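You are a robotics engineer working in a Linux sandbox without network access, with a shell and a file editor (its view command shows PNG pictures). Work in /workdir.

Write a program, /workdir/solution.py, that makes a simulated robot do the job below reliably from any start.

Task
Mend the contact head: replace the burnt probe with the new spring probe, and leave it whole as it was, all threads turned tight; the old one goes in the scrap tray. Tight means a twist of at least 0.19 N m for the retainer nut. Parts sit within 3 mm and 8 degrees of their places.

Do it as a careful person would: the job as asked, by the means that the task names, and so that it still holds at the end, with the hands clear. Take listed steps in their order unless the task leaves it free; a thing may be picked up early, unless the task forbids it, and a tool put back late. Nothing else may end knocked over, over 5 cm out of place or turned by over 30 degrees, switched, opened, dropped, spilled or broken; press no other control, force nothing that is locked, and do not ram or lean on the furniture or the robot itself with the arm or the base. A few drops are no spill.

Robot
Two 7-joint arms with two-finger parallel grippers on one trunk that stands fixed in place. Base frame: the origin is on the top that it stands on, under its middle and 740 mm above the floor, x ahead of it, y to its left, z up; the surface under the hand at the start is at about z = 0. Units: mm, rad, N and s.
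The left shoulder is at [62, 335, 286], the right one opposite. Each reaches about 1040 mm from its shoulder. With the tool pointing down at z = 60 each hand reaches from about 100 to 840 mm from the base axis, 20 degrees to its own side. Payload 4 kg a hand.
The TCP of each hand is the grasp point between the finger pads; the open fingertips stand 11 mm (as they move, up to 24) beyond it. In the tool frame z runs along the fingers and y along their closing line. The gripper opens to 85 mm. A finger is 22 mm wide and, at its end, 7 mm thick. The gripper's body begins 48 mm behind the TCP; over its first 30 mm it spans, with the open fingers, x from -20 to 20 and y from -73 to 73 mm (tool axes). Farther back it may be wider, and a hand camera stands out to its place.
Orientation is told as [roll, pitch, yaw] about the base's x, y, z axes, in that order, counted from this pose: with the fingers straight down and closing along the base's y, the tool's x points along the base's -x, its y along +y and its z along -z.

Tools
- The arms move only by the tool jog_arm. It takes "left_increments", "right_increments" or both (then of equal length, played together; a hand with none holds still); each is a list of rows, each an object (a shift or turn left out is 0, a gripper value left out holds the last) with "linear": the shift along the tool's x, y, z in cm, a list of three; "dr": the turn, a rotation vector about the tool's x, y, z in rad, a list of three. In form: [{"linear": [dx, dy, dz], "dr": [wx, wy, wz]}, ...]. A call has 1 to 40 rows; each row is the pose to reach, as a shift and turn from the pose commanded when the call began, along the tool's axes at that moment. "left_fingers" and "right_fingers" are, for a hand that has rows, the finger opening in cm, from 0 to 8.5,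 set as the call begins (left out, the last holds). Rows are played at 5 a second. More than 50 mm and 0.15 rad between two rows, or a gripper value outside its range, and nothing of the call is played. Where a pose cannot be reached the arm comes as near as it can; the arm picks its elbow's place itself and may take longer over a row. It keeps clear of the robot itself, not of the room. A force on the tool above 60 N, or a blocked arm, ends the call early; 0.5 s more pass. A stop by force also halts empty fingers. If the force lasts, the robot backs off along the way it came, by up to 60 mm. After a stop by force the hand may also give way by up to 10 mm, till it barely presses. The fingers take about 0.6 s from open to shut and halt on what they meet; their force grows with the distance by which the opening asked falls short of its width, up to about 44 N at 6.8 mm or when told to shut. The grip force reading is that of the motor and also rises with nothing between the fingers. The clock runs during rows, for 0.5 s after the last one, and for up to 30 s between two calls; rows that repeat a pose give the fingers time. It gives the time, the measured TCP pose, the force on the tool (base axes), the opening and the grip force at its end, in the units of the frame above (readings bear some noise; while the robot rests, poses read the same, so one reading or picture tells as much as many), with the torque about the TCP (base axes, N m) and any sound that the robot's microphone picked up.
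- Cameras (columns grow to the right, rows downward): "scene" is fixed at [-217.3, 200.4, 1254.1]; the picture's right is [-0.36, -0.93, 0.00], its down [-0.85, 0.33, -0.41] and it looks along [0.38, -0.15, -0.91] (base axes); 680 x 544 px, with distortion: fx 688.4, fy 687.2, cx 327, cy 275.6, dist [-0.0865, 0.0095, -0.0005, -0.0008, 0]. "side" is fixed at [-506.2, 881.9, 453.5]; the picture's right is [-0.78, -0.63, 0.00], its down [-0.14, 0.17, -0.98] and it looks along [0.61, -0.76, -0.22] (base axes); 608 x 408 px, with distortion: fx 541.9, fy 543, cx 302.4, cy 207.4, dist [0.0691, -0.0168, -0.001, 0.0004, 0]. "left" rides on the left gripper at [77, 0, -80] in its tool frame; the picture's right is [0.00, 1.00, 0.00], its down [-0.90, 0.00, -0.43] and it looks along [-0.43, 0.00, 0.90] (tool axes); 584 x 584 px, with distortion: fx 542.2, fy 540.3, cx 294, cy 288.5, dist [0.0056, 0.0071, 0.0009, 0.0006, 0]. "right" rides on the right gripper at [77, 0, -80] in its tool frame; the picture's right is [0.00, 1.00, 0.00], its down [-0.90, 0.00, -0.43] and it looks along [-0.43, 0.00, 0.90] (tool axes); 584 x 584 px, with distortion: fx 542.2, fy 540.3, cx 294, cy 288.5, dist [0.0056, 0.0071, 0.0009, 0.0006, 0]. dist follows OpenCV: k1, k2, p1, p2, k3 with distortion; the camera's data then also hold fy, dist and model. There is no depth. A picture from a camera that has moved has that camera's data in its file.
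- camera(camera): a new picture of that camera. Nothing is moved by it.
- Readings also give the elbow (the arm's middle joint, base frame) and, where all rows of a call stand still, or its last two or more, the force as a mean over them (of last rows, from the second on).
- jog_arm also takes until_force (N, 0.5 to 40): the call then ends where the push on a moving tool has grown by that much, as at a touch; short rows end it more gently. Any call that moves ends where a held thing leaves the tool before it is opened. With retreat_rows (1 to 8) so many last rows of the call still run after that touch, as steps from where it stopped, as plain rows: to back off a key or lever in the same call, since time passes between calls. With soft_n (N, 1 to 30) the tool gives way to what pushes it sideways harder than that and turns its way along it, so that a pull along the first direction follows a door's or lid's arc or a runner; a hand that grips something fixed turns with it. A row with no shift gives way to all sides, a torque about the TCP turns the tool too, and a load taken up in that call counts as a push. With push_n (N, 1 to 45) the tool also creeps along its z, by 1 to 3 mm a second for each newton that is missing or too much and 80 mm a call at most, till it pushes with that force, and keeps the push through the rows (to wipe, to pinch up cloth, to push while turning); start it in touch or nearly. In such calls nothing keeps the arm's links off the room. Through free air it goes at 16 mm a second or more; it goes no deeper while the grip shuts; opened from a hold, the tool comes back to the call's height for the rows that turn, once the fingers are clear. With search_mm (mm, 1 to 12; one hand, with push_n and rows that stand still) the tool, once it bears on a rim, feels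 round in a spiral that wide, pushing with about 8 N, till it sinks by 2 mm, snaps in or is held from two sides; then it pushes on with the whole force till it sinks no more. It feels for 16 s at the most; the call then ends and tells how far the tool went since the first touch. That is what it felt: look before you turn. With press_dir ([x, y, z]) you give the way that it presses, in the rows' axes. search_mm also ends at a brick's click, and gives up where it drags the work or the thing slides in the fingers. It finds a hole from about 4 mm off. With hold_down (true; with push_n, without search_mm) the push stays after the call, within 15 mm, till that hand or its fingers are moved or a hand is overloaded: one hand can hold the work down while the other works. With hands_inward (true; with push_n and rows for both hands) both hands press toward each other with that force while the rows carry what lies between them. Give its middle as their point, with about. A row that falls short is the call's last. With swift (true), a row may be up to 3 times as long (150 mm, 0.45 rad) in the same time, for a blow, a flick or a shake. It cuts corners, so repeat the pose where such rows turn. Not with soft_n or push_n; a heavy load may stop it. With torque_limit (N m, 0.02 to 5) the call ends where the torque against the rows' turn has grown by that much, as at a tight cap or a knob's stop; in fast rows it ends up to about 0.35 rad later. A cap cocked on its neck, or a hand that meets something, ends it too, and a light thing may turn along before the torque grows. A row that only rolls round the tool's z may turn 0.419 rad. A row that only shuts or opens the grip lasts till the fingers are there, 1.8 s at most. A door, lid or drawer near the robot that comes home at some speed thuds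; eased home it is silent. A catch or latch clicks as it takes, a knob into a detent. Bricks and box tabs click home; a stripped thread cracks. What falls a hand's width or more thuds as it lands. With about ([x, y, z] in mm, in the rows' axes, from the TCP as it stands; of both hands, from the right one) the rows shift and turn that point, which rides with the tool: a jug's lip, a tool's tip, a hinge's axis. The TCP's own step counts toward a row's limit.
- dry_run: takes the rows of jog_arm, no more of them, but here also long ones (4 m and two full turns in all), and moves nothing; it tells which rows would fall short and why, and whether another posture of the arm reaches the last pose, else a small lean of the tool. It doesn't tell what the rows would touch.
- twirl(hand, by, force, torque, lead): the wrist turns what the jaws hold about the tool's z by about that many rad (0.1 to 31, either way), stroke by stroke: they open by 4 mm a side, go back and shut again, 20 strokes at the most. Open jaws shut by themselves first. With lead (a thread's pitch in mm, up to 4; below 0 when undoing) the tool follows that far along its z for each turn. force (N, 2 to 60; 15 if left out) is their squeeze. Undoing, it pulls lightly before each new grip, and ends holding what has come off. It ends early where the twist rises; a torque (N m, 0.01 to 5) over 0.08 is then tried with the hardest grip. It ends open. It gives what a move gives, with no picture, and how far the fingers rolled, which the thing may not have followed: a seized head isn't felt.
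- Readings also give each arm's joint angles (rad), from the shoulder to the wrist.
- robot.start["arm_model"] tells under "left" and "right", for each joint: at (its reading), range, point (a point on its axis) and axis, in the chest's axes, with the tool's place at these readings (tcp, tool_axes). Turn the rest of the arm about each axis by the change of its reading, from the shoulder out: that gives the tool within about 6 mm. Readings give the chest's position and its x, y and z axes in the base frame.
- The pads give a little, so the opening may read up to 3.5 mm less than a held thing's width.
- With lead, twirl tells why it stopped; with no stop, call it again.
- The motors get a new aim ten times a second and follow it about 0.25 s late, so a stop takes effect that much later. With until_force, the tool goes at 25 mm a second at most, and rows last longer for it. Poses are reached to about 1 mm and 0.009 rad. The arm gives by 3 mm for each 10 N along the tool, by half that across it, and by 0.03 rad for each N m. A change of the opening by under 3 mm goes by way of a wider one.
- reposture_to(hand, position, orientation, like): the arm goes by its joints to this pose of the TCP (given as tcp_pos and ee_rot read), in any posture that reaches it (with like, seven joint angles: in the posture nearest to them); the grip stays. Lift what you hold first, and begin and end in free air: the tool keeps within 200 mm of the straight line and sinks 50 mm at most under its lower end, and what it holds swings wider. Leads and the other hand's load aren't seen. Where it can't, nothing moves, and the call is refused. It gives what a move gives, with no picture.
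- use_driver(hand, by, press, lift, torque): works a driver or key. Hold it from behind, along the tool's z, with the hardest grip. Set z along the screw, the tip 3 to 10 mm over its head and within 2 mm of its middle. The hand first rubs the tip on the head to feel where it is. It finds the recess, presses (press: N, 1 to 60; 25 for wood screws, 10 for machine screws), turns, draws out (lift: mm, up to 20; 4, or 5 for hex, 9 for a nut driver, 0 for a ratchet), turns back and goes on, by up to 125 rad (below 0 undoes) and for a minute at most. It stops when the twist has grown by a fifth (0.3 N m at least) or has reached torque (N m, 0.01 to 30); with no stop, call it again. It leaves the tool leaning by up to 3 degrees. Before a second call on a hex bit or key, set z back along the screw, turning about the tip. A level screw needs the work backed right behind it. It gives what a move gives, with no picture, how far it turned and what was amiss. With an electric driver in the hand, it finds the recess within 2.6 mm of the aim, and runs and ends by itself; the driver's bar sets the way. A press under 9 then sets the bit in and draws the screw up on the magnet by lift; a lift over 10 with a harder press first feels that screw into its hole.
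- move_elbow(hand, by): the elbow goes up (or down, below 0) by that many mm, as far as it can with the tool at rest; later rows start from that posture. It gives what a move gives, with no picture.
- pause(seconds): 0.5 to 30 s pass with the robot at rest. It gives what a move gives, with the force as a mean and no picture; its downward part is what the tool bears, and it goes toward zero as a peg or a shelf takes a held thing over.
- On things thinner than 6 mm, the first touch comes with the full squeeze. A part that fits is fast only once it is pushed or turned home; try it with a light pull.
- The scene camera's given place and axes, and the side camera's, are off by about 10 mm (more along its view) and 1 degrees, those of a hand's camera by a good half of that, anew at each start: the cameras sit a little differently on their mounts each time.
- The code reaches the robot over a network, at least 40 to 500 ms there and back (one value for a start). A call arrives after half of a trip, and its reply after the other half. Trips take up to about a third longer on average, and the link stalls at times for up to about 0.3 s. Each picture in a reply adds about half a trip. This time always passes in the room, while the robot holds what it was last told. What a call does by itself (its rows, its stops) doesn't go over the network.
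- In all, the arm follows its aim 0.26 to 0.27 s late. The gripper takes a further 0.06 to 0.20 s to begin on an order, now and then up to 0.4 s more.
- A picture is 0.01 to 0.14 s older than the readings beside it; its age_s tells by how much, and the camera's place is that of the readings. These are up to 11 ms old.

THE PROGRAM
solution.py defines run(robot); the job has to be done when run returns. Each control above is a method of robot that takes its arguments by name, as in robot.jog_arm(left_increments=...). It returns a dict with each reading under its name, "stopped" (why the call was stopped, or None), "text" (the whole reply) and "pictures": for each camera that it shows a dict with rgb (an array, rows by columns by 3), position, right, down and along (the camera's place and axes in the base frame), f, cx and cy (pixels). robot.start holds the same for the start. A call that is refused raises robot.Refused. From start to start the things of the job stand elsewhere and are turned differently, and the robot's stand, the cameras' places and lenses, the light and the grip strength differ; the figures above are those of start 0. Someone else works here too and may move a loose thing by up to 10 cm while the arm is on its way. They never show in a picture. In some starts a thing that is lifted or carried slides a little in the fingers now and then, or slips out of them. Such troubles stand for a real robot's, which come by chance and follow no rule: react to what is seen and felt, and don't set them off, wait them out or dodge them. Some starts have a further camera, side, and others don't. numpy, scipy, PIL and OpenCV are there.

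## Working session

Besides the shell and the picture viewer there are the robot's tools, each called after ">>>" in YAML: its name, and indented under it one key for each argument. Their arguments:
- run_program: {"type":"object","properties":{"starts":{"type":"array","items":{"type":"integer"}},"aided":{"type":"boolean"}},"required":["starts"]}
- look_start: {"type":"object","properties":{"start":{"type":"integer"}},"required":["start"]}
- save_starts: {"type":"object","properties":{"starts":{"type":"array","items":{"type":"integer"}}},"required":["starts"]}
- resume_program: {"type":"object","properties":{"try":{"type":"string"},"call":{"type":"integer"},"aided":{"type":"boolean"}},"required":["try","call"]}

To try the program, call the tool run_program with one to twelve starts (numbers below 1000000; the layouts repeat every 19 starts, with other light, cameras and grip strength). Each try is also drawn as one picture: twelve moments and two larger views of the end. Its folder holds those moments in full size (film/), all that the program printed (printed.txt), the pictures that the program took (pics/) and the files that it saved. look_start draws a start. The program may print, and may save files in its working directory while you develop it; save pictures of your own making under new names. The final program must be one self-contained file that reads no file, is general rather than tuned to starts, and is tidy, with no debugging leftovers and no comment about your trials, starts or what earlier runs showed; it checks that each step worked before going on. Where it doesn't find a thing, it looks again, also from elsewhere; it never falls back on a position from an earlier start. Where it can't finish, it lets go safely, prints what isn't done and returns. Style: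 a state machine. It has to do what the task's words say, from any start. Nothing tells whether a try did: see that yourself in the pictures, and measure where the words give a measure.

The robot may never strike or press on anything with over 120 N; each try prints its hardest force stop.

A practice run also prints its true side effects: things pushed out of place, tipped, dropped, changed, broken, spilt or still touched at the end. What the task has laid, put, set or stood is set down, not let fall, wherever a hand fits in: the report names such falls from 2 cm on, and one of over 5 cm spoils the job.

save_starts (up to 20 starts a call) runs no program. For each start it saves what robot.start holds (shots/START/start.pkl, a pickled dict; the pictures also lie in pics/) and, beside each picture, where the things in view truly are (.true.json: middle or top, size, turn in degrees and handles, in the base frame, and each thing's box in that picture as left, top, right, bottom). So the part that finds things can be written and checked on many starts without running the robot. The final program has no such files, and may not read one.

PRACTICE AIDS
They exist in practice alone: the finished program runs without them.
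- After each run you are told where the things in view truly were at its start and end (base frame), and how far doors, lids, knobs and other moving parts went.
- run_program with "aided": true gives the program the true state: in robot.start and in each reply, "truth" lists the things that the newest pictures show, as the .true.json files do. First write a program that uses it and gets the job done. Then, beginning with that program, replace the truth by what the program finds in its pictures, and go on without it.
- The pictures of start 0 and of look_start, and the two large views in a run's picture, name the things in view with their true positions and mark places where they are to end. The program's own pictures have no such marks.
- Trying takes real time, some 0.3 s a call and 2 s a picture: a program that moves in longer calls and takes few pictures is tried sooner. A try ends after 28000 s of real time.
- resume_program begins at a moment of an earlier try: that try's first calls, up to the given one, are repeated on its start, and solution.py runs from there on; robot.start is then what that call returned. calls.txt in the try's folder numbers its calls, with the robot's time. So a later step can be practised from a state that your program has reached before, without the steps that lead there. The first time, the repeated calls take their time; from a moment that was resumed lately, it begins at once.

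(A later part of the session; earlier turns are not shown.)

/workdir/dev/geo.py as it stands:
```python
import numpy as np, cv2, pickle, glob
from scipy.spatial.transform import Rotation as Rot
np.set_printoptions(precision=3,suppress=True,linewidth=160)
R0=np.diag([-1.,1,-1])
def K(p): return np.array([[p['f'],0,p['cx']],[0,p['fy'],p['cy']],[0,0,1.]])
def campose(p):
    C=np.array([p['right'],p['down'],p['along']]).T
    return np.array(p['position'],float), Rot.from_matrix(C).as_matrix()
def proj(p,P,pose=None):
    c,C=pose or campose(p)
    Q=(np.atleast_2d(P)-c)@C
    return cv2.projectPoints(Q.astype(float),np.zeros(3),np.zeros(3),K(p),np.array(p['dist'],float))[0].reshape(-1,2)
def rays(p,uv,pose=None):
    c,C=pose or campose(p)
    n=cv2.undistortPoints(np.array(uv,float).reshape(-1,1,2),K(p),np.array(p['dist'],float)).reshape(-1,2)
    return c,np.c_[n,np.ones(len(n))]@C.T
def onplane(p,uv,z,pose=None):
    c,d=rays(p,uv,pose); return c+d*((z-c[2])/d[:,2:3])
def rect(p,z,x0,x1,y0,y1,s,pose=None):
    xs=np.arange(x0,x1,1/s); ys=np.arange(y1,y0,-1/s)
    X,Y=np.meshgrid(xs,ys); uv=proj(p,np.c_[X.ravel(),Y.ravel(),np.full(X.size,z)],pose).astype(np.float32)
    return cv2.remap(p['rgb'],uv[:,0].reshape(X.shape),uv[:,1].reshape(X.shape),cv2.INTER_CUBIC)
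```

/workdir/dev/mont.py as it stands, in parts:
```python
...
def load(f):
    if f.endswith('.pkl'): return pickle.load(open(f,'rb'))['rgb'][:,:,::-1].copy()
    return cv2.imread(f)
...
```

>>> run_program:
  starts: [19,20,21,22,24,25,27,30,31,35,34,33]
  aided: true

```text
start 19: the program ran to its end; ended at 56 s after 30 calls; force stops 0; side effects: none; picture: runs/010_start19/film.png
truly, at the start (base frame, mm): spring probe middle [190.0, 82.0, 55.0], turned -90.0 degrees; spring probe middle [190.0, 56.0, 55.0], turned -90.0 degrees; spring probe middle [254.0, 194.0, 23.0], turned 139.0 degrees; spring probe middle [190.0, -22.0, 55.0], turned -90.0 degrees; probe retainer middle [190.0, 30.0, 67.0], turned -90.0 degrees; retainer nut middle [190.0, 30.0, 83.0], turned -90.0 degrees; probe guard middle [190.0, 30.0, 71.0], turned -90.0 degrees; burnt probe middle [190.0, 4.0, 55.0], turned -90.0 degrees; scrap tray top [210.0, -220.0, 4.0], turned -90.0 degrees; leaflet middle [479.0, 150.0, 133.0], turned -84.0 degrees; scrap tray middle [210.0, -220.0, 15.0], turned -90.0 degrees; spares block middle [190.0, 240.0, 8.0], turned -90.0 degrees
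truly, at the end (base frame, mm): spring probe middle [190.0, 82.0, 55.0], turned -90.0 degrees; spring probe middle [190.0, 56.0, 55.0], turned -90.0 degrees; spring probe middle [254.0, 194.0, 23.0], turned 139.0 degrees; spring probe middle [190.0, -22.0, 55.0], turned -90.0 degrees; probe retainer middle [190.0, 30.0, 67.0], turned -90.0 degrees; retainer nut middle [190.0, 30.0, 83.0], turned -90.0 degrees; probe guard middle [190.0, 30.0, 71.0], turned -90.0 degrees; burnt probe middle [190.0, 4.0, 55.0], turned -90.0 degrees; scrap tray top [210.0, -220.0, 4.0], turned -90.0 degrees; spares block middle [190.0, 240.0, 8.0], turned -90.0 degrees; leaflet middle [479.0, 150.0, 133.0], turned -84.0 degrees

start 20: the program ran to its end; ended at 66 s after 32 calls; force stops 0; side effects: none; picture: runs/010_start20/film.png
truly, at the start (base frame, mm): spring probe middle [290.0, 182.0, 55.0], turned -90.0 degrees; spring probe middle [290.0, 156.0, 55.0], turned -90.0 degrees; spring probe middle [219.0, 190.0, 23.0], turned -150.0 degrees; spring probe middle [290.0, 78.0, 55.0], turned -90.0 degrees; probe retainer middle [290.0, 130.0, 67.0], turned -90.0 degrees; retainer nut middle [290.0, 130.0, 83.0], turned -90.0 degrees; probe guard middle [290.0, 130.0, 71.0], turned -90.0 degrees; burnt probe middle [290.0, 104.0, 55.0], turned -90.0 degrees; scrap tray top [310.0, -120.0, 4.0], turned -90.0 degrees; leaflet middle [503.0, 122.0, 133.0], turned -84.0 degrees; spares block middle [290.0, 340.0, 8.0], turned -90.0 degrees; scrap tray middle [310.0, -120.0, 15.0], turned -90.0 degrees
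truly, at the end (base frame, mm): spring probe middle [290.0, 182.0, 55.0], turned -90.0 degrees; spring probe middle [290.0, 156.0, 55.0], turned -90.0 degrees; spring probe middle [219.0, 190.0, 23.0], turned -150.0 degrees; spring probe middle [290.0, 78.0, 55.0], turned -90.0 degrees; probe retainer middle [290.0, 130.0, 67.0], turned -90.0 degrees; retainer nut middle [290.0, 130.0, 83.0], turned -90.0 degrees; probe guard middle [290.0, 130.0, 71.0], turned -90.0 degrees; scrap tray top [310.0, -120.0, 4.0], turned -90.0 degrees; spares block middle [290.0, 340.0, 8.0], turned -90.0 degrees; leaflet middle [503.0, 122.0, 133.0], turned -84.0 degrees

start 21: the program ran to its end; ended at 58 s after 34 calls; force stops 0; side effects: none; picture: runs/010_start21/film.png
truly, at the start (base frame, mm): spring probe middle [240.0, 32.0, 55.0], turned -90.0 degrees; spring probe middle [240.0, 6.0, 55.0], turned -90.0 degrees; spring probe middle [195.0, 231.0, 23.0], turned 65.0 degrees; spring probe middle [240.0, -72.0, 55.0], turned -90.0 degrees; probe retainer middle [240.0, -20.0, 67.0], turned -90.0 degrees; retainer nut middle [240.0, -20.0, 83.0], turned -90.0 degrees; probe guard middle [240.0, -20.0, 71.0], turned -90.0 degrees; burnt probe middle [240.0, -46.0, 55.0], turned -90.0 degrees; scrap tray top [260.0, -270.0, 4.0], turned -90.0 degrees; leaflet middle [468.0, -86.0, 133.0], turned -77.0 degrees; spares block middle [240.0, 190.0, 8.0], turned -90.0 degrees; scrap tray middle [260.0, -270.0, 15.0], turned -90.0 degrees
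truly, at the end (base frame, mm): spring probe middle [240.0, 32.0, 55.0], turned -90.0 degrees; spring probe middle [240.0, 6.0, 55.0], turned -90.0 degrees; spring probe middle [195.0, 231.0, 23.0], turned 65.0 degrees; spring probe middle [240.0, -72.0, 55.0], turned -90.0 degrees; probe retainer middle [240.0, -20.0, 67.0], turned -90.0 degrees; retainer nut middle [240.0, -20.0, 83.0], turned -90.0 degrees; probe guard middle [240.0, -20.0, 71.0], turned -90.0 degrees; burnt probe middle [240.0, -46.0, 55.0], turned -90.0 degrees; scrap tray top [260.0, -270.0, 4.0], turned -90.0 degrees; spares block middle [240.0, 190.0, 8.0], turned -90.0 degrees; leaflet middle [468.0, -86.0, 133.0], turned -77.0 degrees

start 22: the program ran to its end; ended at 56 s after 30 calls; force stops 0; side effects: none; picture: runs/010_start22/film.png
truly, at the start (base frame, mm): spring probe middle [518.0, -10.0, 55.0], turned 0.0 degrees; spring probe middle [544.0, -10.0, 55.0], turned 0.0 degrees; spring probe middle [512.0, -69.0, 23.0], turned -168.0 degrees; spring probe middle [622.0, -10.0, 55.0], turned 0.0 degrees; probe retainer middle [570.0, -10.0, 67.0], turned 0.0 degrees; retainer nut middle [570.0, -10.0, 83.0], turned 0.0 degrees; probe guard middle [570.0, -10.0, 71.0], turned 0.0 degrees; burnt probe middle [596.0, -10.0, 55.0], turned 0.0 degrees; scrap tray top [820.0, 10.0, 4.0], turned 0.0 degrees; leaflet middle [537.0, 200.0, 133.0], turned 1.0 degrees; spares block middle [360.0, -10.0, 8.0], turned 0.0 degrees
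truly, at the end (base frame, mm): spring probe middle [518.0, -10.0, 55.0], turned 0.0 degrees; spring probe middle [544.0, -10.0, 55.0], turned 0.0 degrees; spring probe middle [512.0, -69.0, 23.0], turned -168.0 degrees; spring probe middle [622.0, -10.0, 55.0], turned 0.0 degrees; probe retainer middle [570.0, -10.0, 67.0], turned 0.0 degrees; retainer nut middle [570.0, -10.0, 83.0], turned 0.0 degrees; probe guard middle [570.0, -10.0, 71.0], turned 0.0 degrees; burnt probe middle [596.0, -10.0, 55.0], turned 0.0 degrees; scrap tray top [820.0, 10.0, 4.0], turned 0.0 degrees; spares block middle [360.0, -10.0, 8.0], turned 0.0 degrees; leaflet middle [537.0, 200.0, 133.0], turned 1.0 degrees

start 24: the program ran to its end; ended at 64 s after 32 calls; force stops 0; side effects: none; picture: runs/010_start24/film.png
truly, at the start (base frame, mm): spring probe middle [253.0, -197.0, 55.0], turned -45.0 degrees; spring probe middle [272.0, -215.0, 55.0], turned -45.0 degrees; spring probe middle [351.0, -198.0, 23.0], turned -26.0 degrees; spring probe middle [327.0, -270.0, 55.0], turned -45.0 degrees; probe retainer middle [290.0, -233.0, 67.0], turned -45.0 degrees; retainer nut middle [290.0, -233.0, 83.0], turned -45.0 degrees; probe guard middle [290.0, -233.0, 71.0], turned -45.0 degrees; burnt probe middle [308.0, -252.0, 55.0], turned -45.0 degrees; scrap tray top [481.0, -396.0, 4.0], turned -45.0 degrees; leaflet middle [504.0, -53.0, 133.0], turned -41.0 degrees; scrap tray middle [481.0, -396.0, 15.0], turned -45.0 degrees
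truly, at the end (base frame, mm): spring probe middle [253.0, -197.0, 55.0], turned -45.0 degrees; spring probe middle [272.0, -215.0, 55.0], turned -45.0 degrees; spring probe middle [351.0, -198.0, 23.0], turned -26.0 degrees; spring probe middle [327.0, -270.0, 55.0], turned -45.0 degrees; probe retainer middle [290.0, -233.0, 67.0], turned -45.0 degrees; retainer nut middle [290.0, -233.0, 83.0], turned -45.0 degrees; probe guard middle [290.0, -233.0, 71.0], turned -45.0 degrees; burnt probe middle [308.0, -252.0, 55.0], turned -45.0 degrees; scrap tray top [481.0, -396.0, 4.0], turned -45.0 degrees; spares block middle [141.0, -85.0, 8.0], turned -45.0 degrees; leaflet middle [504.0, -53.0, 133.0], turned -41.0 degrees

start 25: the program ran to its end; ended at 65 s after 32 calls; force stops 0; side effects: none; picture: runs/010_start25/film.png
truly, at the start (base frame, mm): spring probe middle [418.0, -10.0, 55.0], turned 0.0 degrees; spring probe middle [444.0, -10.0, 55.0], turned 0.0 degrees; spring probe middle [499.0, 47.0, 23.0], turned 144.0 degrees; spring probe middle [522.0, -10.0, 55.0], turned 0.0 degrees; probe retainer middle [470.0, -10.0, 67.0], turned 0.0 degrees; retainer nut middle [470.0, -10.0, 83.0], turned 0.0 degrees; probe guard middle [470.0, -10.0, 71.0], turned 0.0 degrees; burnt probe middle [496.0, -10.0, 55.0], turned 0.0 degrees; scrap tray top [720.0, 10.0, 4.0], turned 0.0 degrees; leaflet middle [596.0, 232.0, 133.0], turned 17.0 degrees; spares block middle [260.0, -10.0, 8.0], turned 0.0 degrees
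truly, at the end (base frame, mm): spring probe middle [418.0, -10.0, 55.0], turned 0.0 degrees; spring probe middle [444.0, -10.0, 55.0], turned 0.0 degrees; spring probe middle [499.0, 47.0, 23.0], turned 144.0 degrees; spring probe middle [522.0, -10.0, 55.0], turned 0.0 degrees; probe retainer middle [470.0, -10.0, 67.0], turned 0.0 degrees; retainer nut middle [470.0, -10.0, 83.0], turned 0.0 degrees; probe guard middle [470.0, -10.0, 71.0], turned 0.0 degrees; burnt probe middle [496.0, -10.0, 55.0], turned 0.0 degrees; scrap tray top [720.0, 10.0, 4.0], turned 0.0 degrees; spares block middle [260.0, -10.0, 8.0], turned 0.0 degrees; leaflet middle [596.0, 232.0, 133.0], turned 17.0 degrees

start 27: the program ran to its end; ended at 60 s after 30 calls; force stops 0; side effects: none; picture: runs/010_start27/film.png
truly, at the start (base frame, mm): spring probe middle [240.0, 106.0, 55.0], turned -90.0 degrees; spring probe middle [59.0, 159.0, 23.0], turned -160.0 degrees; spring probe middle [240.0, 28.0, 55.0], turned -90.0 degrees; probe retainer middle [240.0, 80.0, 67.0], turned -90.0 degrees; retainer nut middle [240.0, 80.0, 83.0], turned -90.0 degrees; probe guard middle [240.0, 80.0, 71.0], turned -90.0 degrees; burnt probe middle [240.0, 54.0, 55.0], turned -90.0 degrees; scrap tray top [260.0, -170.0, 4.0], turned -90.0 degrees; leaflet middle [511.0, -33.0, 133.0], turned -79.0 degrees; scrap tray middle [260.0, -170.0, 15.0], turned -90.0 degrees; spares block middle [240.0, 290.0, 8.0], turned -90.0 degrees
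truly, at the end (base frame, mm): spring probe middle [240.0, 106.0, 55.0], turned -90.0 degrees; spring probe middle [59.0, 159.0, 23.0], turned -160.0 degrees; spring probe middle [240.0, 28.0, 55.0], turned -90.0 degrees; probe retainer middle [240.0, 80.0, 67.0], turned -90.0 degrees; retainer nut middle [240.0, 80.0, 83.0], turned -90.0 degrees; probe guard middle [240.0, 80.0, 71.0], turned -90.0 degrees; burnt probe middle [240.0, 54.0, 55.0], turned -90.0 degrees; scrap tray top [260.0, -170.0, 4.0], turned -90.0 degrees; spares block middle [240.0, 290.0, 8.0], turned -90.0 degrees; scrap tray middle [260.0, -170.0, 15.0], turned -90.0 degrees

start 30: the program ran to its end; ended at 49 s after 26 calls; force stops 0; side effects: none; picture: runs/010_start30/film.png
truly, at the start (base frame, mm): spring probe middle [240.0, 32.0, 55.0], turned -90.0 degrees; spring probe middle [131.0, 234.0, 23.0], turned -112.0 degrees; probe retainer middle [240.0, -20.0, 67.0], turned -90.0 degrees; retainer nut middle [240.0, -20.0, 83.0], turned -90.0 degrees; probe guard middle [240.0, -20.0, 71.0], turned -90.0 degrees; scrap tray top [260.0, -270.0, 4.0], turned -90.0 degrees; leaflet middle [488.0, -105.0, 133.0], turned -104.0 degrees; spares block middle [240.0, 190.0, 8.0], turned -90.0 degrees; scrap tray middle [260.0, -270.0, 15.0], turned -90.0 degrees
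truly, at the end (base frame, mm): spring probe middle [240.0, 32.0, 55.0], turned -90.0 degrees; spring probe middle [131.0, 234.0, 23.0], turned -112.0 degrees; probe retainer middle [240.0, -20.0, 67.0], turned -90.0 degrees; retainer nut middle [240.0, -20.0, 83.0], turned -90.0 degrees; probe guard middle [240.0, -20.0, 71.0], turned -90.0 degrees; spares block middle [240.0, 190.0, 8.0], turned -90.0 degrees; leaflet middle [488.0, -105.0, 133.0], turned -104.0 degrees

start 31: the program ran to its end; ended at 62 s after 34 calls; force stops 0; side effects: none; picture: runs/010_start31/film.png
truly, at the start (base frame, mm): spring probe middle [290.0, 82.0, 55.0], turned -90.0 degrees; spring probe middle [213.0, 268.0, 23.0], turned 100.0 degrees; probe retainer middle [290.0, 30.0, 67.0], turned -90.0 degrees; retainer nut middle [290.0, 30.0, 83.0], turned -90.0 degrees; probe guard middle [290.0, 30.0, 71.0], turned -90.0 degrees; scrap tray top [310.0, -220.0, 4.0], turned -90.0 degrees; leaflet middle [511.0, -79.0, 133.0], turned -98.0 degrees; spares block middle [290.0, 240.0, 8.0], turned -90.0 degrees; scrap tray middle [310.0, -220.0, 15.0], turned -90.0 degrees
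truly, at the end (base frame, mm): spring probe middle [290.0, 82.0, 55.0], turned -90.0 degrees; spring probe middle [213.0, 268.0, 23.0], turned 100.0 degrees; probe retainer middle [290.0, 30.0, 67.0], turned -90.0 degrees; retainer nut middle [290.0, 30.0, 83.0], turned -90.0 degrees; probe guard middle [290.0, 30.0, 71.0], turned -90.0 degrees; spares block middle [290.0, 240.0, 8.0], turned -90.0 degrees; leaflet middle [511.0, -79.0, 133.0], turned -98.0 degrees

start 35: the program ran to its end; ended at 65 s after 34 calls; force stops 0; side effects: none; picture: runs/010_start35/film.png
truly, at the start (base frame, mm): spring probe middle [240.0, 132.0, 55.0], turned -90.0 degrees; spring probe middle [240.0, 106.0, 55.0], turned -90.0 degrees; spring probe middle [367.0, 124.0, 23.0], turned 146.0 degrees; spring probe middle [240.0, 28.0, 55.0], turned -90.0 degrees; probe retainer middle [240.0, 80.0, 67.0], turned -90.0 degrees; retainer nut middle [240.0, 80.0, 83.0], turned -90.0 degrees; probe guard middle [240.0, 80.0, 71.0], turned -90.0 degrees; burnt probe middle [240.0, 54.0, 55.0], turned -90.0 degrees; scrap tray top [260.0, -170.0, 4.0], turned -90.0 degrees; leaflet middle [500.0, 2.0, 133.0], turned -92.0 degrees; scrap tray middle [260.0, -170.0, 15.0], turned -90.0 degrees; spares block middle [240.0, 290.0, 8.0], turned -90.0 degrees
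truly, at the end (base frame, mm): spring probe middle [240.0, 132.0, 55.0], turned -90.0 degrees; spring probe middle [240.0, 106.0, 55.0], turned -90.0 degrees; spring probe middle [367.0, 124.0, 23.0], turned 146.0 degrees; spring probe middle [240.0, 28.0, 55.0], turned -90.0 degrees; probe retainer middle [240.0, 80.0, 67.0], turned -90.0 degrees; retainer nut middle [240.0, 80.0, 83.0], turned -90.0 degrees; probe guard middle [240.0, 80.0, 71.0], turned -90.0 degrees; burnt probe middle [240.0, 54.0, 55.0], turned -90.0 degrees; scrap tray top [260.0, -170.0, 4.0], turned -90.0 degrees; spares block middle [240.0, 290.0, 8.0], turned -90.0 degrees; leaflet middle [500.0, 2.0, 133.0], turned -92.0 degrees

start 34: the program ran to its end; ended at 59 s after 32 calls; force stops 0; side effects: none; picture: runs/010_start34/film.png
truly, at the start (base frame, mm): spring probe middle [418.0, -10.0, 55.0], turned 0.0 degrees; spring probe middle [444.0, -10.0, 55.0], turned 0.0 degrees; spring probe middle [388.0, -148.0, 23.0], turned -3.0 degrees; spring probe middle [522.0, -10.0, 55.0], turned 0.0 degrees; probe retainer middle [470.0, -10.0, 67.0], turned 0.0 degrees; retainer nut middle [470.0, -10.0, 83.0], turned 0.0 degrees; probe guard middle [470.0, -10.0, 71.0], turned 0.0 degrees; burnt probe middle [496.0, -10.0, 55.0], turned 0.0 degrees; scrap tray top [720.0, 10.0, 4.0], turned 0.0 degrees; leaflet middle [401.0, 166.0, 133.0], turned -4.0 degrees; spares block middle [260.0, -10.0, 8.0], turned 0.0 degrees; scrap tray middle [720.0, 10.0, 15.0], turned 0.0 degrees
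truly, at the end (base frame, mm): spring probe middle [418.0, -10.0, 55.0], turned 0.0 degrees; spring probe middle [444.0, -10.0, 55.0], turned 0.0 degrees; spring probe middle [388.0, -148.0, 23.0], turned -3.0 degrees; spring probe middle [522.0, -10.0, 55.0], turned 0.0 degrees; probe retainer middle [470.0, -10.0, 67.0], turned 0.0 degrees; retainer nut middle [470.0, -10.0, 83.0], turned 0.0 degrees; probe guard middle [470.0, -10.0, 71.0], turned 0.0 degrees; burnt probe middle [496.0, -10.0, 55.0], turned 0.0 degrees; scrap tray top [720.0, 10.0, 4.0], turned 0.0 degrees; spares block middle [260.0, -10.0, 8.0], turned 0.0 degrees; leaflet middle [401.0, 166.0, 133.0], turned -4.0 degrees

start 33: the program ran to its end; ended at 70 s after 32 calls; force stops 0; side effects: none; picture: runs/010_start33/film.png
truly, at the start (base frame, mm): spring probe middle [290.0, 182.0, 55.0], turned -90.0 degrees; spring probe middle [197.0, 127.0, 23.0], turned -30.0 degrees; spring probe middle [290.0, 78.0, 55.0], turned -90.0 degrees; probe retainer middle [290.0, 130.0, 67.0], turned -90.0 degrees; retainer nut middle [290.0, 130.0, 83.0], turned -90.0 degrees; probe guard middle [290.0, 130.0, 71.0], turned -90.0 degrees; burnt probe middle [290.0, 104.0, 55.0], turned -90.0 degrees; scrap tray top [310.0, -120.0, 4.0], turned -90.0 degrees; scrap tray middle [310.0, -120.0, 15.0], turned -90.0 degrees; leaflet middle [538.0, 230.0, 133.0], turned -76.0 degrees; spares block middle [290.0, 340.0, 8.0], turned -90.0 degrees
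truly, at the end (base frame, mm): spring probe middle [290.0, 182.0, 55.0], turned -90.0 degrees; spring probe middle [197.0, 127.0, 23.0], turned -30.0 degrees; probe retainer middle [290.0, 130.0, 67.0], turned -90.0 degrees; retainer nut middle [290.0, 130.0, 83.0], turned -90.0 degrees; probe guard middle [290.0, 130.0, 71.0], turned -90.0 degrees; spares block middle [290.0, 340.0, 8.0], turned -90.0 degrees; leaflet middle [538.0, 230.0, 133.0], turned -76.0 degrees
```

```bash
cd /workdir; ls runs/010*/ | head -0; for d in runs/010*; do echo $d $(ls $d/x*.pkl | wc -l) $(grep -c 'NO PATH' $d/log.txt) $(grep travel $d/log.txt | grep -vc 'None \[\]'); done; cut -c1-220 runs/010_start27/log.txt
```

```text
runs/010_start19 12 2 12
runs/010_start20 13 0 13
runs/010_start21 14 0 14
runs/010_start22 12 1 12
runs/010_start24 13 0 13
runs/010_start25 13 1 13
runs/010_start27 12 2 12
runs/010_start30 10 2 10
runs/010_start31 14 0 14
runs/010_start33 13 0 13
runs/010_start34 13 1 13
runs/010_start35 14 0 14
survey 0 [ 190.88  195.95  160.13  192.63  135.34  183.61   89.18  123.     38.48  163.49  138.07  165.76  116.33  163.34   82.69   76.63   77.42   29.    102.37 -984.74  205.87   77.22  172.9   -21.56]
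travel [226.6   51.07 324.55   1.16   0.44] h 380.0 False t 19.1 err [-1.3  -0.67 -1.35 -0.    0.  ] q [ 0.84 -0.03 -0.31  1.93 -0.01  0.8   0.01] None ["right joints allow a turn about the tool's z of: [2.967, -2.967]"]
survey -220 [   52.25    86.09    25.44    76.85   -26.99  -639.14  -650.77 -1317.9  -1327.6   -594.58  -605.89  -611.46  -642.49  -652.23 -1686.35 -1574.69 -1579.61 -1264.09 -1273.07    97.     154.59    23.76
   139.99   -52.4 ]
travel [230.62 269.53 324.55   1.29   0.44] h 324.54662517372685 False t 21.4 err [ 1.38  0.77  0.35  0.   -0.  ] q [ 1.08  0.48 -0.35  1.29  0.23  0.96 -0.15] None ["right joints allow a turn about the tool's z of: [3.6
survey 220 [-1321.53  -889.59  -877.99   127.98   129.05   144.06   145.29   175.11   172.09   206.18   207.44   208.     184.9    185.72   190.22   183.64   172.46   178.58   180.49 -1754.11  -781.42  -770.72
    99.09    15.85]
travel [ 247.01 -171.1   324.55    1.81    0.44] h 324.54662517372685 False t 25.0 err [-1.91  2.7   1.15  0.    0.  ] q [ 0.05 -0.19 -0.08  2.06 -0.46  1.35  1.81] None ["right joints allow a turn about the tool's z of:
cal -2.73 [-711.38 -852.74   44.16]
travel [240.74  13.71 151.67  -1.57  -0.3 ] h 324.54662517372685 False t 32.6 err [ 3.96 -1.91  0.33 -0.    0.  ] q [-1.28 -0.78 -1.59  2.16 -1.2   1.21 -1.32] None ["right joints allow a turn about the tool's z of: [0.1
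cal -1.94 [38.75 30.28 83.24]
travel [217.34 103.68 194.55  -0.79   0.44] h 194.54950385533314 False t 37.7 err [ 0.16 -0.88 -0.65  0.    0.  ] q [-1.28 -0.78 -2.29  1.4  -0.14  1.33 -1.87] None ["right joints allow a turn about the tool's z of: [0.0
cal -1.16 [30.28 81.   50.89]
travel [256.58  80.75 143.28   0.     0.  ] h 194.54950385533314 False t 40.8 err [ 0.52 -2.15 -0.88  0.    0.  ] q [-1.72 -0.57 -2.62  1.72 -0.34  0.94 -0.76] None ["right joints allow a turn about the tool's z of: [2.6
cal -0.37 [79.57 30.28 83.33]
travel [216.32  57.34 194.55   0.79   0.44] h 194.54950385533314 False t 43.9 err [-0.42 -0.34  0.55  0.    0.  ] q [-1.38 -0.23 -2.57  2.16  0.16  0.39 -0.58] None ["right joints allow a turn about the tool's z of: [3.6
cal 0.41 [38.38 83.26 44.16]
travel [239.25  96.58 143.28   1.57   0.  ] h 194.54950385533314 False t 47.1 err [ 0.15  0.72 -0.88 -0.   -0.  ] q [-1.68 -0.59 -2.62  1.68 -0.35  0.96  0.75] None ["right joints allow a turn about the tool's z of: [2.6
cal 1.2 [79.57 30.28 83.24]
travel [262.66  56.32 194.55   2.36   0.44] h 194.54950385533314 False t 50.3 err [ 0.54 -1.42  0.65 -0.    0.  ] q [-2.25 -0.42 -2.91  1.83 -0.62  1.05  2.04] None ["right joints allow a turn about the tool's z of: [5.5
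cal 1.98 [30.28 81.   54.95]
travel [223.42  79.25 143.28   3.14   0.  ] h 194.54950385533314 False t 53.3 err [ 2.18  0.15  0.12 -0.    0.  ] q [-1.64 -0.55 -2.59  1.76 -0.35  0.93  2.33] None ["right joints allow a turn about the tool's z of: [2.6
cal 2.77 [-883.05 -757.09 -833.31]
new probe [ 6.03 22.38 22.23 38.92 38.09 45.67 45.75 52.09 51.63]
travel [ 59.   159.   150.     2.07   0.  ] h 150.0 False t 57.0 err [ 1.6 -0.8 -0.4  0.   0. ] q [-1.18 -0.68 -2.41  1.58 -0.5   1.07  0.97] None ["right joints allow a turn about the tool's z of: [0.0, -2.443]"]
new probe [   40.63    44.74    24.16    44.88     6.03  -500.      23.42 -1000.      39.81]
travel [ 59.   159.   110.     2.57   0.  ] h 150.0 False t 59.5 err [ 0.4 -1.9  1.  -0.   0. ] q [-1.25 -0.7  -2.56  1.64 -0.45  0.95  1.43] None ["right joints allow a turn about the tool's z of: [0.175, -1.92]"]
spares block [59.07 58.24 69.28 37.58 69.12 20.78 62.43 28.96 68.75]
NO PATH [240.   290.   150.     1.29   0.  ]
spares block [   39.51    20.78    59.93    28.96    59.07    46.84    69.28 -1000.      69.12]
NO PATH [240.   290.   110.     2.29   0.  ]
[[ -0.94   0.34   0.    59.  ]
 [ -0.34  -0.94  -0.   159.  ]
 [ -0.     0.     1.     0.  ]
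 [  0.     0.     0.     1.  ]]
```

```bash
cd /workdir; python3 dev/mont.py $(for s in 19 21 22 24 27 35; do ls runs/010_start$s/x00[0-2]*.pkl; ls runs/010_start$s/x00[5]*.pkl;  ls runs/010_start$s/x*new*.pkl | tail -1; ls runs/010_start$s/x*.pkl | tail -1; done) -c 6 -s 0.55; cat > /tmp/t.py <<'E'
import sys; sys.path.insert(0,'/workdir/dev')
from geo import *
Cn=np.array([[0,1,0],[-0.9026,0,-0.4305],[-0.4305,0,0.9026]]).T; cn=np.array([77,0,-80.])
Cn=Rot.from_matrix(Cn).as_matrix()
for f in sorted(glob.glob('/workdir/runs/005_start9/x*.pkl'))[:14]:
    p=pickle.load(open(f,'rb')); l=p['last']; t=np.array(l['right_tcp_pos']); R=Rot.from_euler('xyz',l['right_ee_rot']).as_matrix()@R0
    c,C=campose(p)
    print(np.round(l['right_ee_rot'],2),'world d',c-t-R@cn,'world E',Rot.from_matrix(C@(R@Cn).T).as_rotvec()*100,'tool d',R.T@(c-t)-cn,'tool E',Rot.from_matrix(R.T@C@Cn.T).as_rotvec()*100)
print(p['position'],p['right'])
E
python3 /tmp/t.py
```

```text
[-0. -0. -0.] world d [ 1.057 -1.086  0.655] world E [-0.055  0.043  0.163] tool d [-1.064 -1.084 -0.648] tool E [ 0.055  0.042 -0.164]
[-0. -0.  0.] world d [ 1.16  -1.16   0.954] world E [0.057 0.124 0.146] tool d [-1.162 -1.162 -0.95 ] tool E [-0.058  0.124 -0.146]
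[ 0. -0.  0.] world d [ 1.418 -1.445  0.51 ] world E [0.029 0.292 0.151] tool d [-1.418 -1.446 -0.511] tool E [-0.03   0.292 -0.149]
[0. 0. 0.] world d [ 0.939 -1.216  0.846] world E [ 0.073 -0.09   0.153] tool d [-0.931 -1.22  -0.848] tool E [-0.073 -0.091 -0.153]
[ 0.    0.44 -0.  ] world d [ 0.912 -1.072  0.867] world E [-0.067  0.055  0.153] tool d [-0.463 -1.064 -1.177] tool E [ 0.125  0.055 -0.11 ]
[-0.   -0.   -1.57] world d [ 0.979 -0.92   1.009] world E [ 0.434 -0.051  0.197] tool d [-0.925  0.975 -1.007] tool E [-0.053  0.433 -0.198]
[ 0.    0.44 -1.57] world d [ 0.873 -1.101  0.494] world E [-0.036  0.061  0.243] tool d [-0.787  0.874 -0.913] tool E [ 0.158 -0.036 -0.194]
[-0.    0.    3.14] world d [ 1.262 -0.91   0.646] world E [-0.     0.003  0.441] tool d [ 1.269  0.902 -0.646] tool E [ 0.    -0.004 -0.441]
[ 0.   -0.    1.58] world d [ 0.738 -0.942  0.354] world E [-0.092  0.018  0.181] tool d [ 0.945 -0.733 -0.358] tool E [-0.019  0.092 -0.181]
[-0.   -0.4   1.57] world d [ 1.037 -1.525  0.7  ] world E [-0.043  0.115  0.133] tool d [ 1.133 -1.038 -1.237] tool E [-0.158  0.042 -0.077]
[ 0.    0.01 -0.  ] world d [ 1.138 -0.929  1.063] world E [ 0.064 -0.002  0.126] tool d [-1.133 -0.926 -1.071] tool E [-0.063 -0.002 -0.127]
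[ 0.    0.01 -0.  ] world d [ 0.838 -0.769  0.763] world E [-0.108 -0.047  0.123] tool d [-0.835 -0.765 -0.771] tool E [ 0.109 -0.047 -0.122]
[-0.  0. -0.] world d [ 0.998 -1.266  0.516] world E [-0.029  0.09   0.206] tool d [-1.    -1.263 -0.519] tool E [ 0.03   0.09  -0.206]
[ 0.01 -0.    0.  ] world d [ 0.76  -1.08   0.757] world E [-0.124  0.159  0.143] tool d [-0.761 -1.073 -0.766] tool E [ 0.124  0.16  -0.142]
[624.4  -2.7 210.6] [-0.001  1.     0.008]
```

View /workdir/v/m.png

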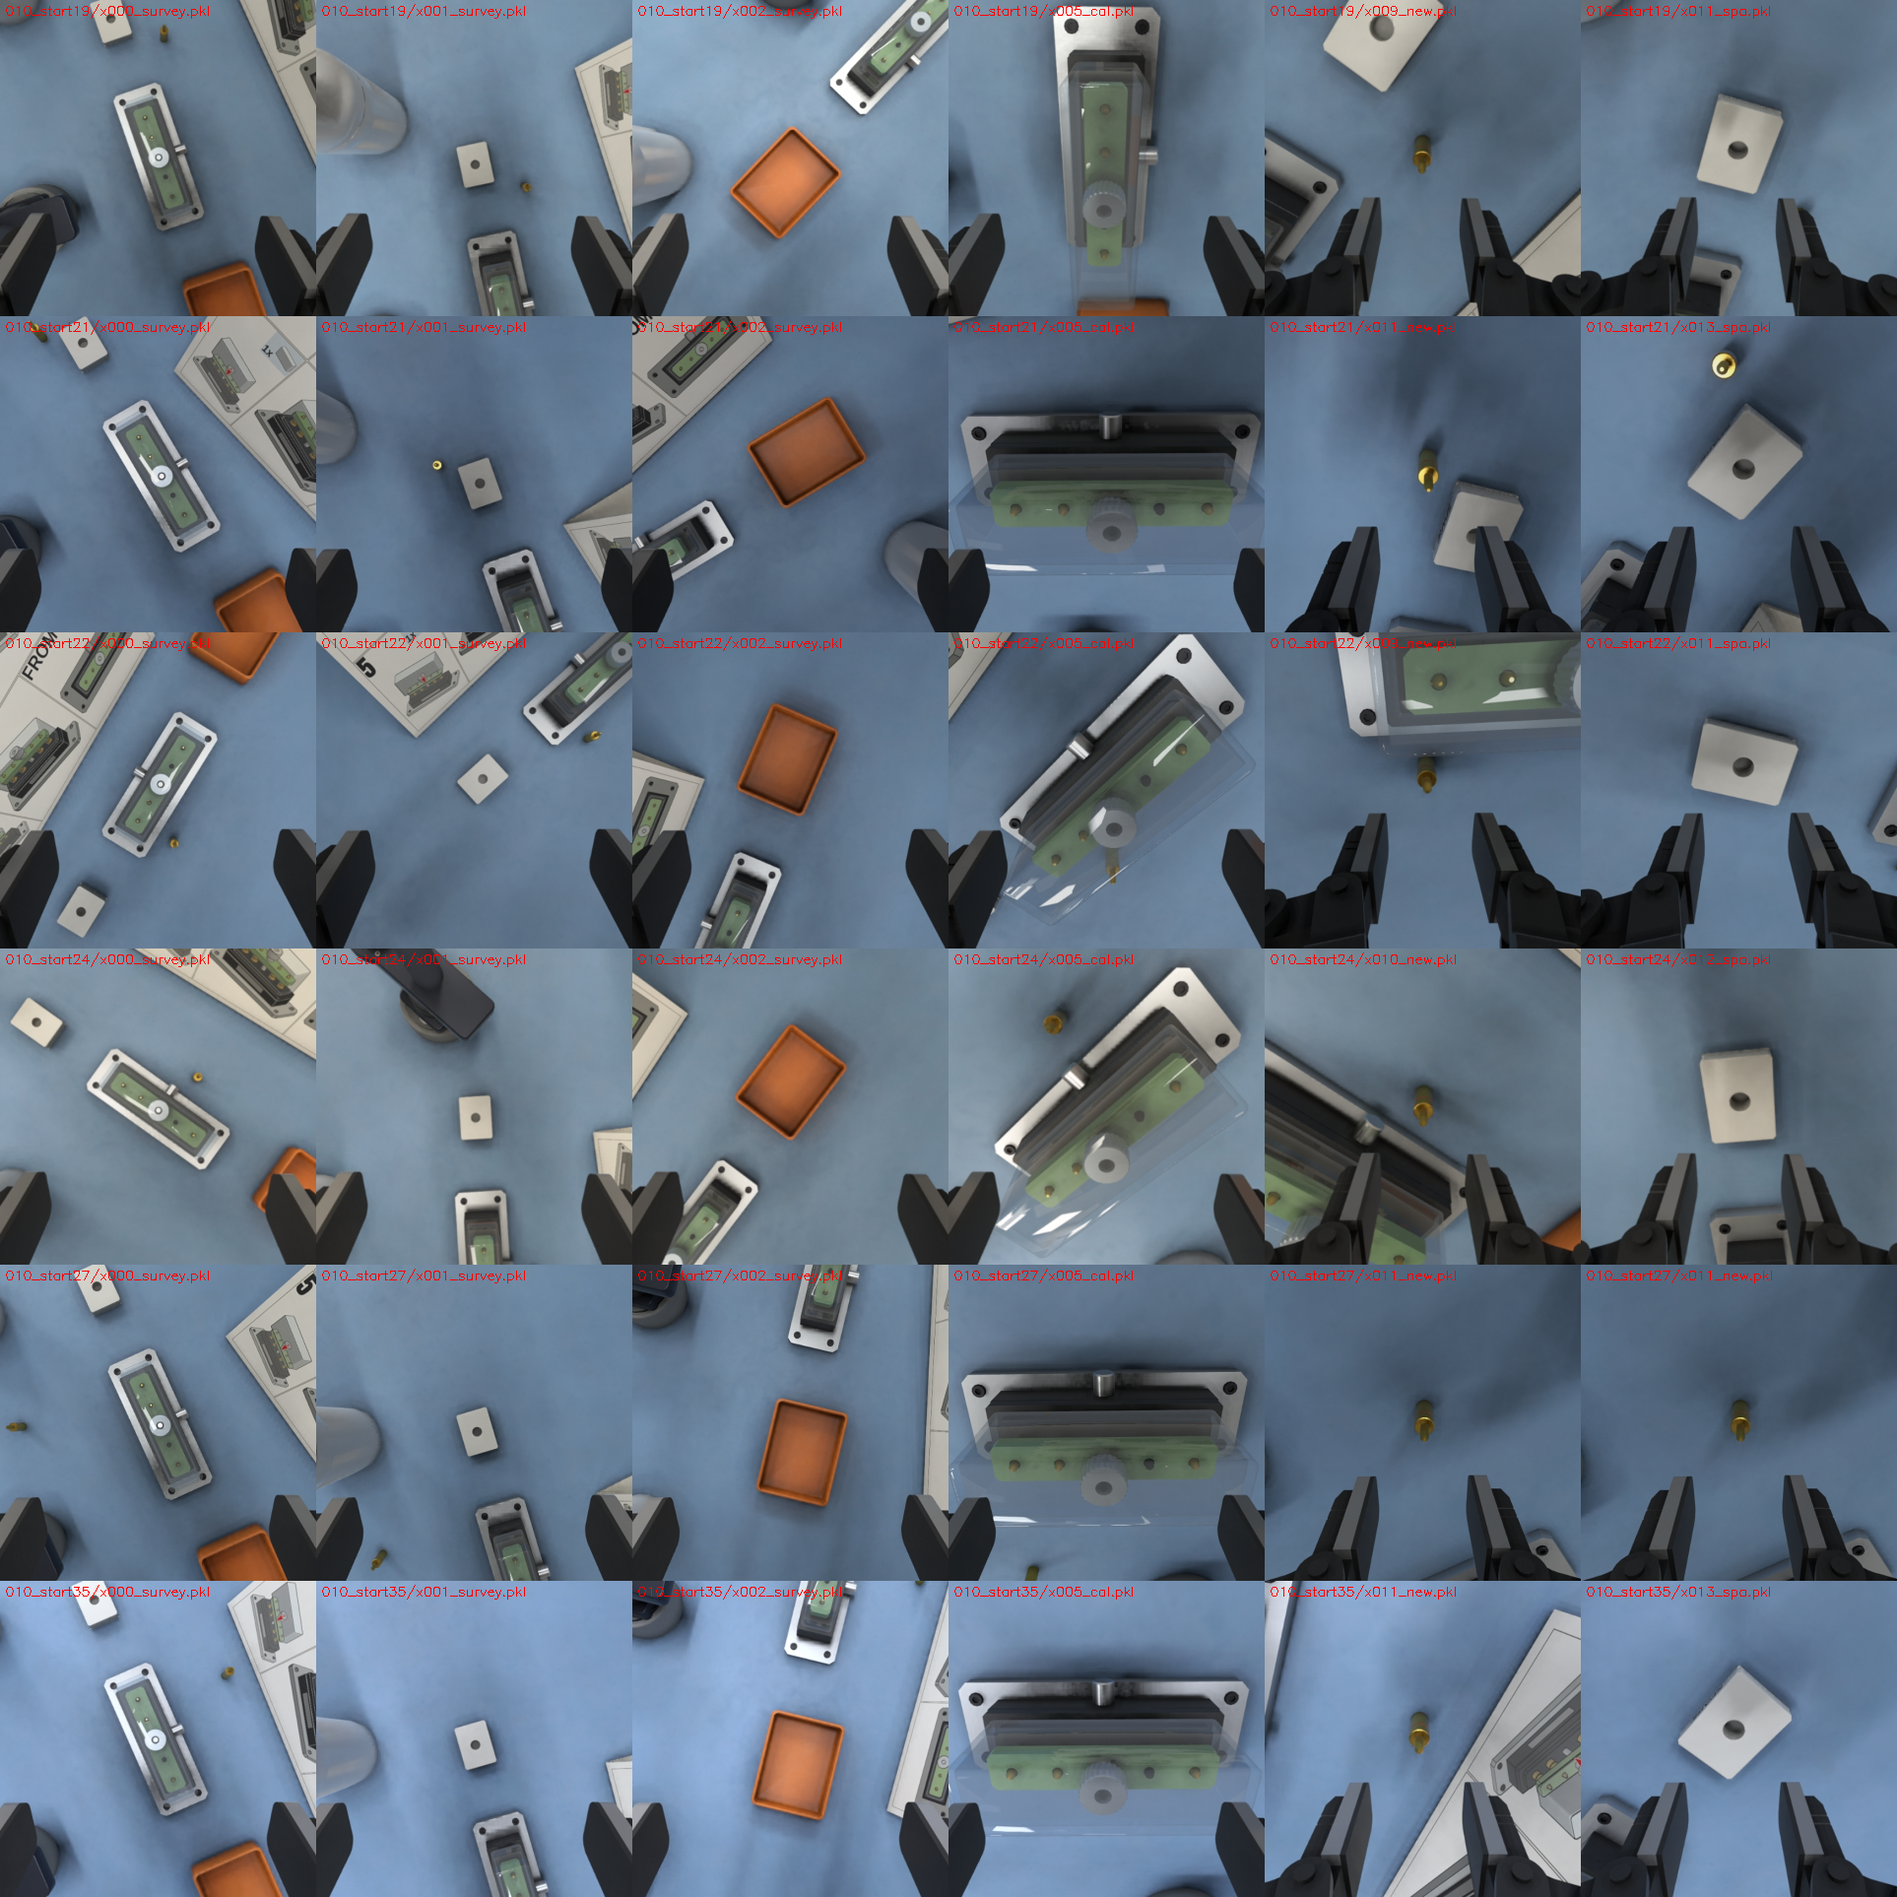

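```bash
cd /workdir; cat > dev/data.py <<'E'
import sys, glob, pickle, json, numpy as np, cv2
from scipy.spatial.transform import Rotation as Rot
np.set_printoptions(precision=2,suppress=True,linewidth=180)
Cn=Rot.from_matrix(np.array([[0,1,0],[-0.9026,0,-0.4305],[-0.4305,0,0.9026]]).T).as_matrix(); cn=np.array([77,0,-80.])
def cam(p):
    return np.array(p['position'],float), Rot.from_matrix(np.array([p['right'],p['down'],p['along']]).T).as_matrix()
def load010():
    out={}
    for d in sorted(glob.glob('/workdir/runs/010_start*')):
        xs=[pickle.load(open(f,'rb')) for f in sorted(glob.glob(d+'/x*.pkl'))]
        ds=[];Es=[]
        for x in xs:
            c,C=cam(x['picture']); R=x['tool'][:3,:3]
            ds.append(c-x['tool'][:3,3]-R@cn); Es.append(Rot.from_matrix(C@(R@Cn).T).as_rotvec())
        dd=np.median(ds,0); E=Rot.from_rotvec(np.median(Es,0)).as_matrix()
        for x in xs:
            c,C=cam(x['picture']); T=np.eye(4); T[:3,:3]=E.T@C@Cn.T; T[:3,3]=c-dd-T[:3,:3]@cn; x['tool']=T; x['off']=(dd,np.median(Es,0))
        out[int(d.split('start')[1])]=xs
    return out
def shot(i):
    s=pickle.load(open(f'/workdir/shots/{i}/start.pkl','rb')); T={}
    for f in glob.glob(f'/workdir/shots/{i}/pics/*.true.json'):
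        t=json.load(open(f)); t=t['things'] if isinstance(t,dict) else t
        for x in t:
            if 'centre' in x and (x['name']!='spring probe' or x['centre'][2]<30): T[x['name']]=x
    return s,T
E
cat > /tmp/t.py <<'E'
import sys; sys.path.insert(0,'/workdir/dev')
from data import *
from geo import proj
D=load010()
def lc(rgb):
    l=np.log(rgb.astype(float)+6); return np.stack([l[...,0]-l[...,1],l[...,2]-l[...,1]],-1)
for s,xs in D.items():
    W=xs[-1]['where']; H=W['contact head']
    def mv(T,p): return T[:3,:3]@np.array(p,float)+T[:3,3]
    def samp(x,P,r=2):
        u=proj(x['picture'],P)[0].astype(int); 
        if not(5<u[0]<579 and 5<u[1]<579): return np.full(3,np.nan)
        return np.median(x['rgb'][u[1]-r:u[1]+r+1,u[0]-r:u[0]+r+1].reshape(-1,3),0)
    x=xs[0]; c=lc(x['rgb']).reshape(-1,2); bl=c[:,1]-c[:,0]; m=bl>0.25
    t=np.median(c[m],0); sd=np.percentile(c[m],[5,95],axis=0)-t
    f=lambda v: lc(v)-t
    new=[y for y in xs if y['tag']=='new']
    print(s,'off',x['off'][0],x['off'][1]*100,'tab',np.median(x['rgb'].reshape(-1,3)[m],0),t,sd.T.ravel(),'\n    plate',f(samp(x,mv(H,[95,0,10]))),'grn',f(samp(x,mv(H,[-39,0,72]))),'blk',f(samp(xs[1],mv(W['spares block'],[18,0,16]))),'tray',f(samp(xs[2],mv(W['scrap tray'],[0,0,4]))),
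      'brass',[f(samp(y,mv(W['new probe'],[0,0,z]),1)) for y in new[:1] for z in (2,12,30)])
E
python3 /tmp/t.py
```

```text
19 off [1.031 0.001 0.577] [-0.044  0.055  0.029] tab [ 98. 119. 138.] [-0.179  0.138] [-0.021  0.022 -0.015  0.022] 
    plate [ 0.179 -0.164] grn [ 0.047 -0.321] blk [ 0.197 -0.199] tray [ 0.649 -0.56 ] brass [array([ 0.179, -0.445]), array([ 0.357, -0.407]), array([ 0.491, -1.181])]
20 off [-0.698  0.874  0.909] [ 0.068  0.057 -0.156] tab [130. 152. 179.] [-0.145  0.157] [-0.022  0.022 -0.013  0.02 ] 
    plate [ 0.169 -0.151] grn [ 0.033 -0.337] blk [ 0.19  -0.199] tray [ 0.69 -0.62] brass [array([-0.031,  0.01 ]), array([ 0.041, -0.089]), array([ 0.202, -0.243])]
21 off [-0.452  1.39   0.888] [0.126 0.073 0.094] tab [ 95. 117. 142.] [-0.196  0.184] [-0.022  0.025 -0.015  0.02 ] 
    plate [ 0.098 -0.102] grn [ 0.066 -0.298] blk [ 0.203 -0.207] tray [ 0.673 -0.564] brass [array([ 0.134, -0.382]), array([ 0.135, -0.433]), array([ 0.469, -1.131])]
22 off [0.341 1.302 0.585] [ 0.173 -0.107  0.05 ] tab [104. 127. 151.] [-0.191  0.166] [-0.018  0.024 -0.011  0.013] 
    plate [ 0.097 -0.092] grn [ 0.035 -0.331] blk [ 0.191 -0.193] tray [ 0.706 -0.628] brass [array([ 0.427, -0.965]), array([ 0.369, -0.899]), array([0.004, 0.016])]
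24 off [ 1.602 -0.542  0.854] [0.236 0.044 0.102] tab [113. 133. 148.] [-0.154  0.107] [-0.017  0.012 -0.01   0.013] 
    plate [ 0.149 -0.129] grn [ 0.059 -0.323] blk [ 0.192 -0.205] tray [ 0.689 -0.645] brass [array([ 0.154, -0.46 ]), array([ 0.319, -0.42 ]), array([ 0.414, -1.05 ])]
25 off [-0.983 -1.448 -4.954] [-0.036 -0.099 -0.053] tab [120. 139. 157.] [-0.135  0.121] [-0.011  0.011 -0.009  0.01 ] 
    plate [ 0.168 -0.138] grn [ 0.059 -0.328] blk [ 0.192 -0.191] tray [ 0.682 -0.602] brass [array([ 0.19, -0.32]), array([ 0.224, -0.52 ]), array([ 0.316, -0.859])]
27 off [0.772 0.954 0.711] [ 0.026 -0.113 -0.049] tab [102. 126. 151.] [-0.197  0.172] [-0.02   0.024 -0.017  0.018] 
    plate [ 0.146 -0.132] grn [ 0.038 -0.349] blk [ 0.202 -0.208] tray [ 0.704 -0.631] brass [array([ 0.164, -0.444]), array([ 0.183, -0.479]), array([ 0.472, -1.232])]
30 off [1.577 0.309 0.726] [ 0.171 -0.053  0.082] tab [ 93. 113. 134.] [-0.182  0.164] [-0.017  0.025 -0.019  0.019] 
    plate [ 0.136 -0.127] grn [ 0.048 -0.326] blk [ 0.201 -0.216] tray [ 0.701 -0.638] brass []
31 off [-0.617 -0.809  0.519] [-0.124 -0.019  0.056] tab [138. 164. 187.] [-0.163  0.126] [-0.026  0.018 -0.011  0.014] 
    plate [ 0.167 -0.147] grn [ 0.035 -0.32 ] blk [ 0.186 -0.193] tray [ 0.636 -0.584] brass [array([ 0.135, -0.056]), array([ 0.226, -0.193]), array([ 0.025, -0.005])]
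33 off [1.66  0.2   0.966] [ 0.042 -0.011 -0.101] tab [116. 139. 163.] [-0.166  0.158] [-0.025  0.023 -0.012  0.019] 
    plate [ 0.179 -0.158] grn [ 0.036 -0.336] blk [ 0.202 -0.195] tray [ 0.674 -0.614] brass [array([ 0.257, -0.53 ]), array([ 0.499, -1.303]), array([ 0.266, -0.775])]
34 off [-0.438 -1.303  0.71 ] [-0.043  0.021 -0.101] tab [137. 166. 199.] [-0.182  0.175] [-0.018  0.023 -0.011  0.015] 
    plate [ 0.182 -0.175] grn [ 0.023 -0.334] blk [ 0.194 -0.191] tray [ 0.683 -0.555] brass [array([0.008, 0.   ]), array([ 0.025, -0.006]), array([0.051, 0.009])]
35 off [ 1.304 -0.131  0.682] [-0.101  0.021  0.083] tab [124. 153. 190.] [-0.197  0.208] [-0.026  0.02  -0.013  0.022] 
    plate [ 0.142 -0.126] grn [ 0.038 -0.311] blk [ 0.186 -0.198] tray [ 0.632 -0.562] brass [array([ 0.329, -0.375]), array([ 0.371, -0.825]), array([ 0.357, -0.798])]
```

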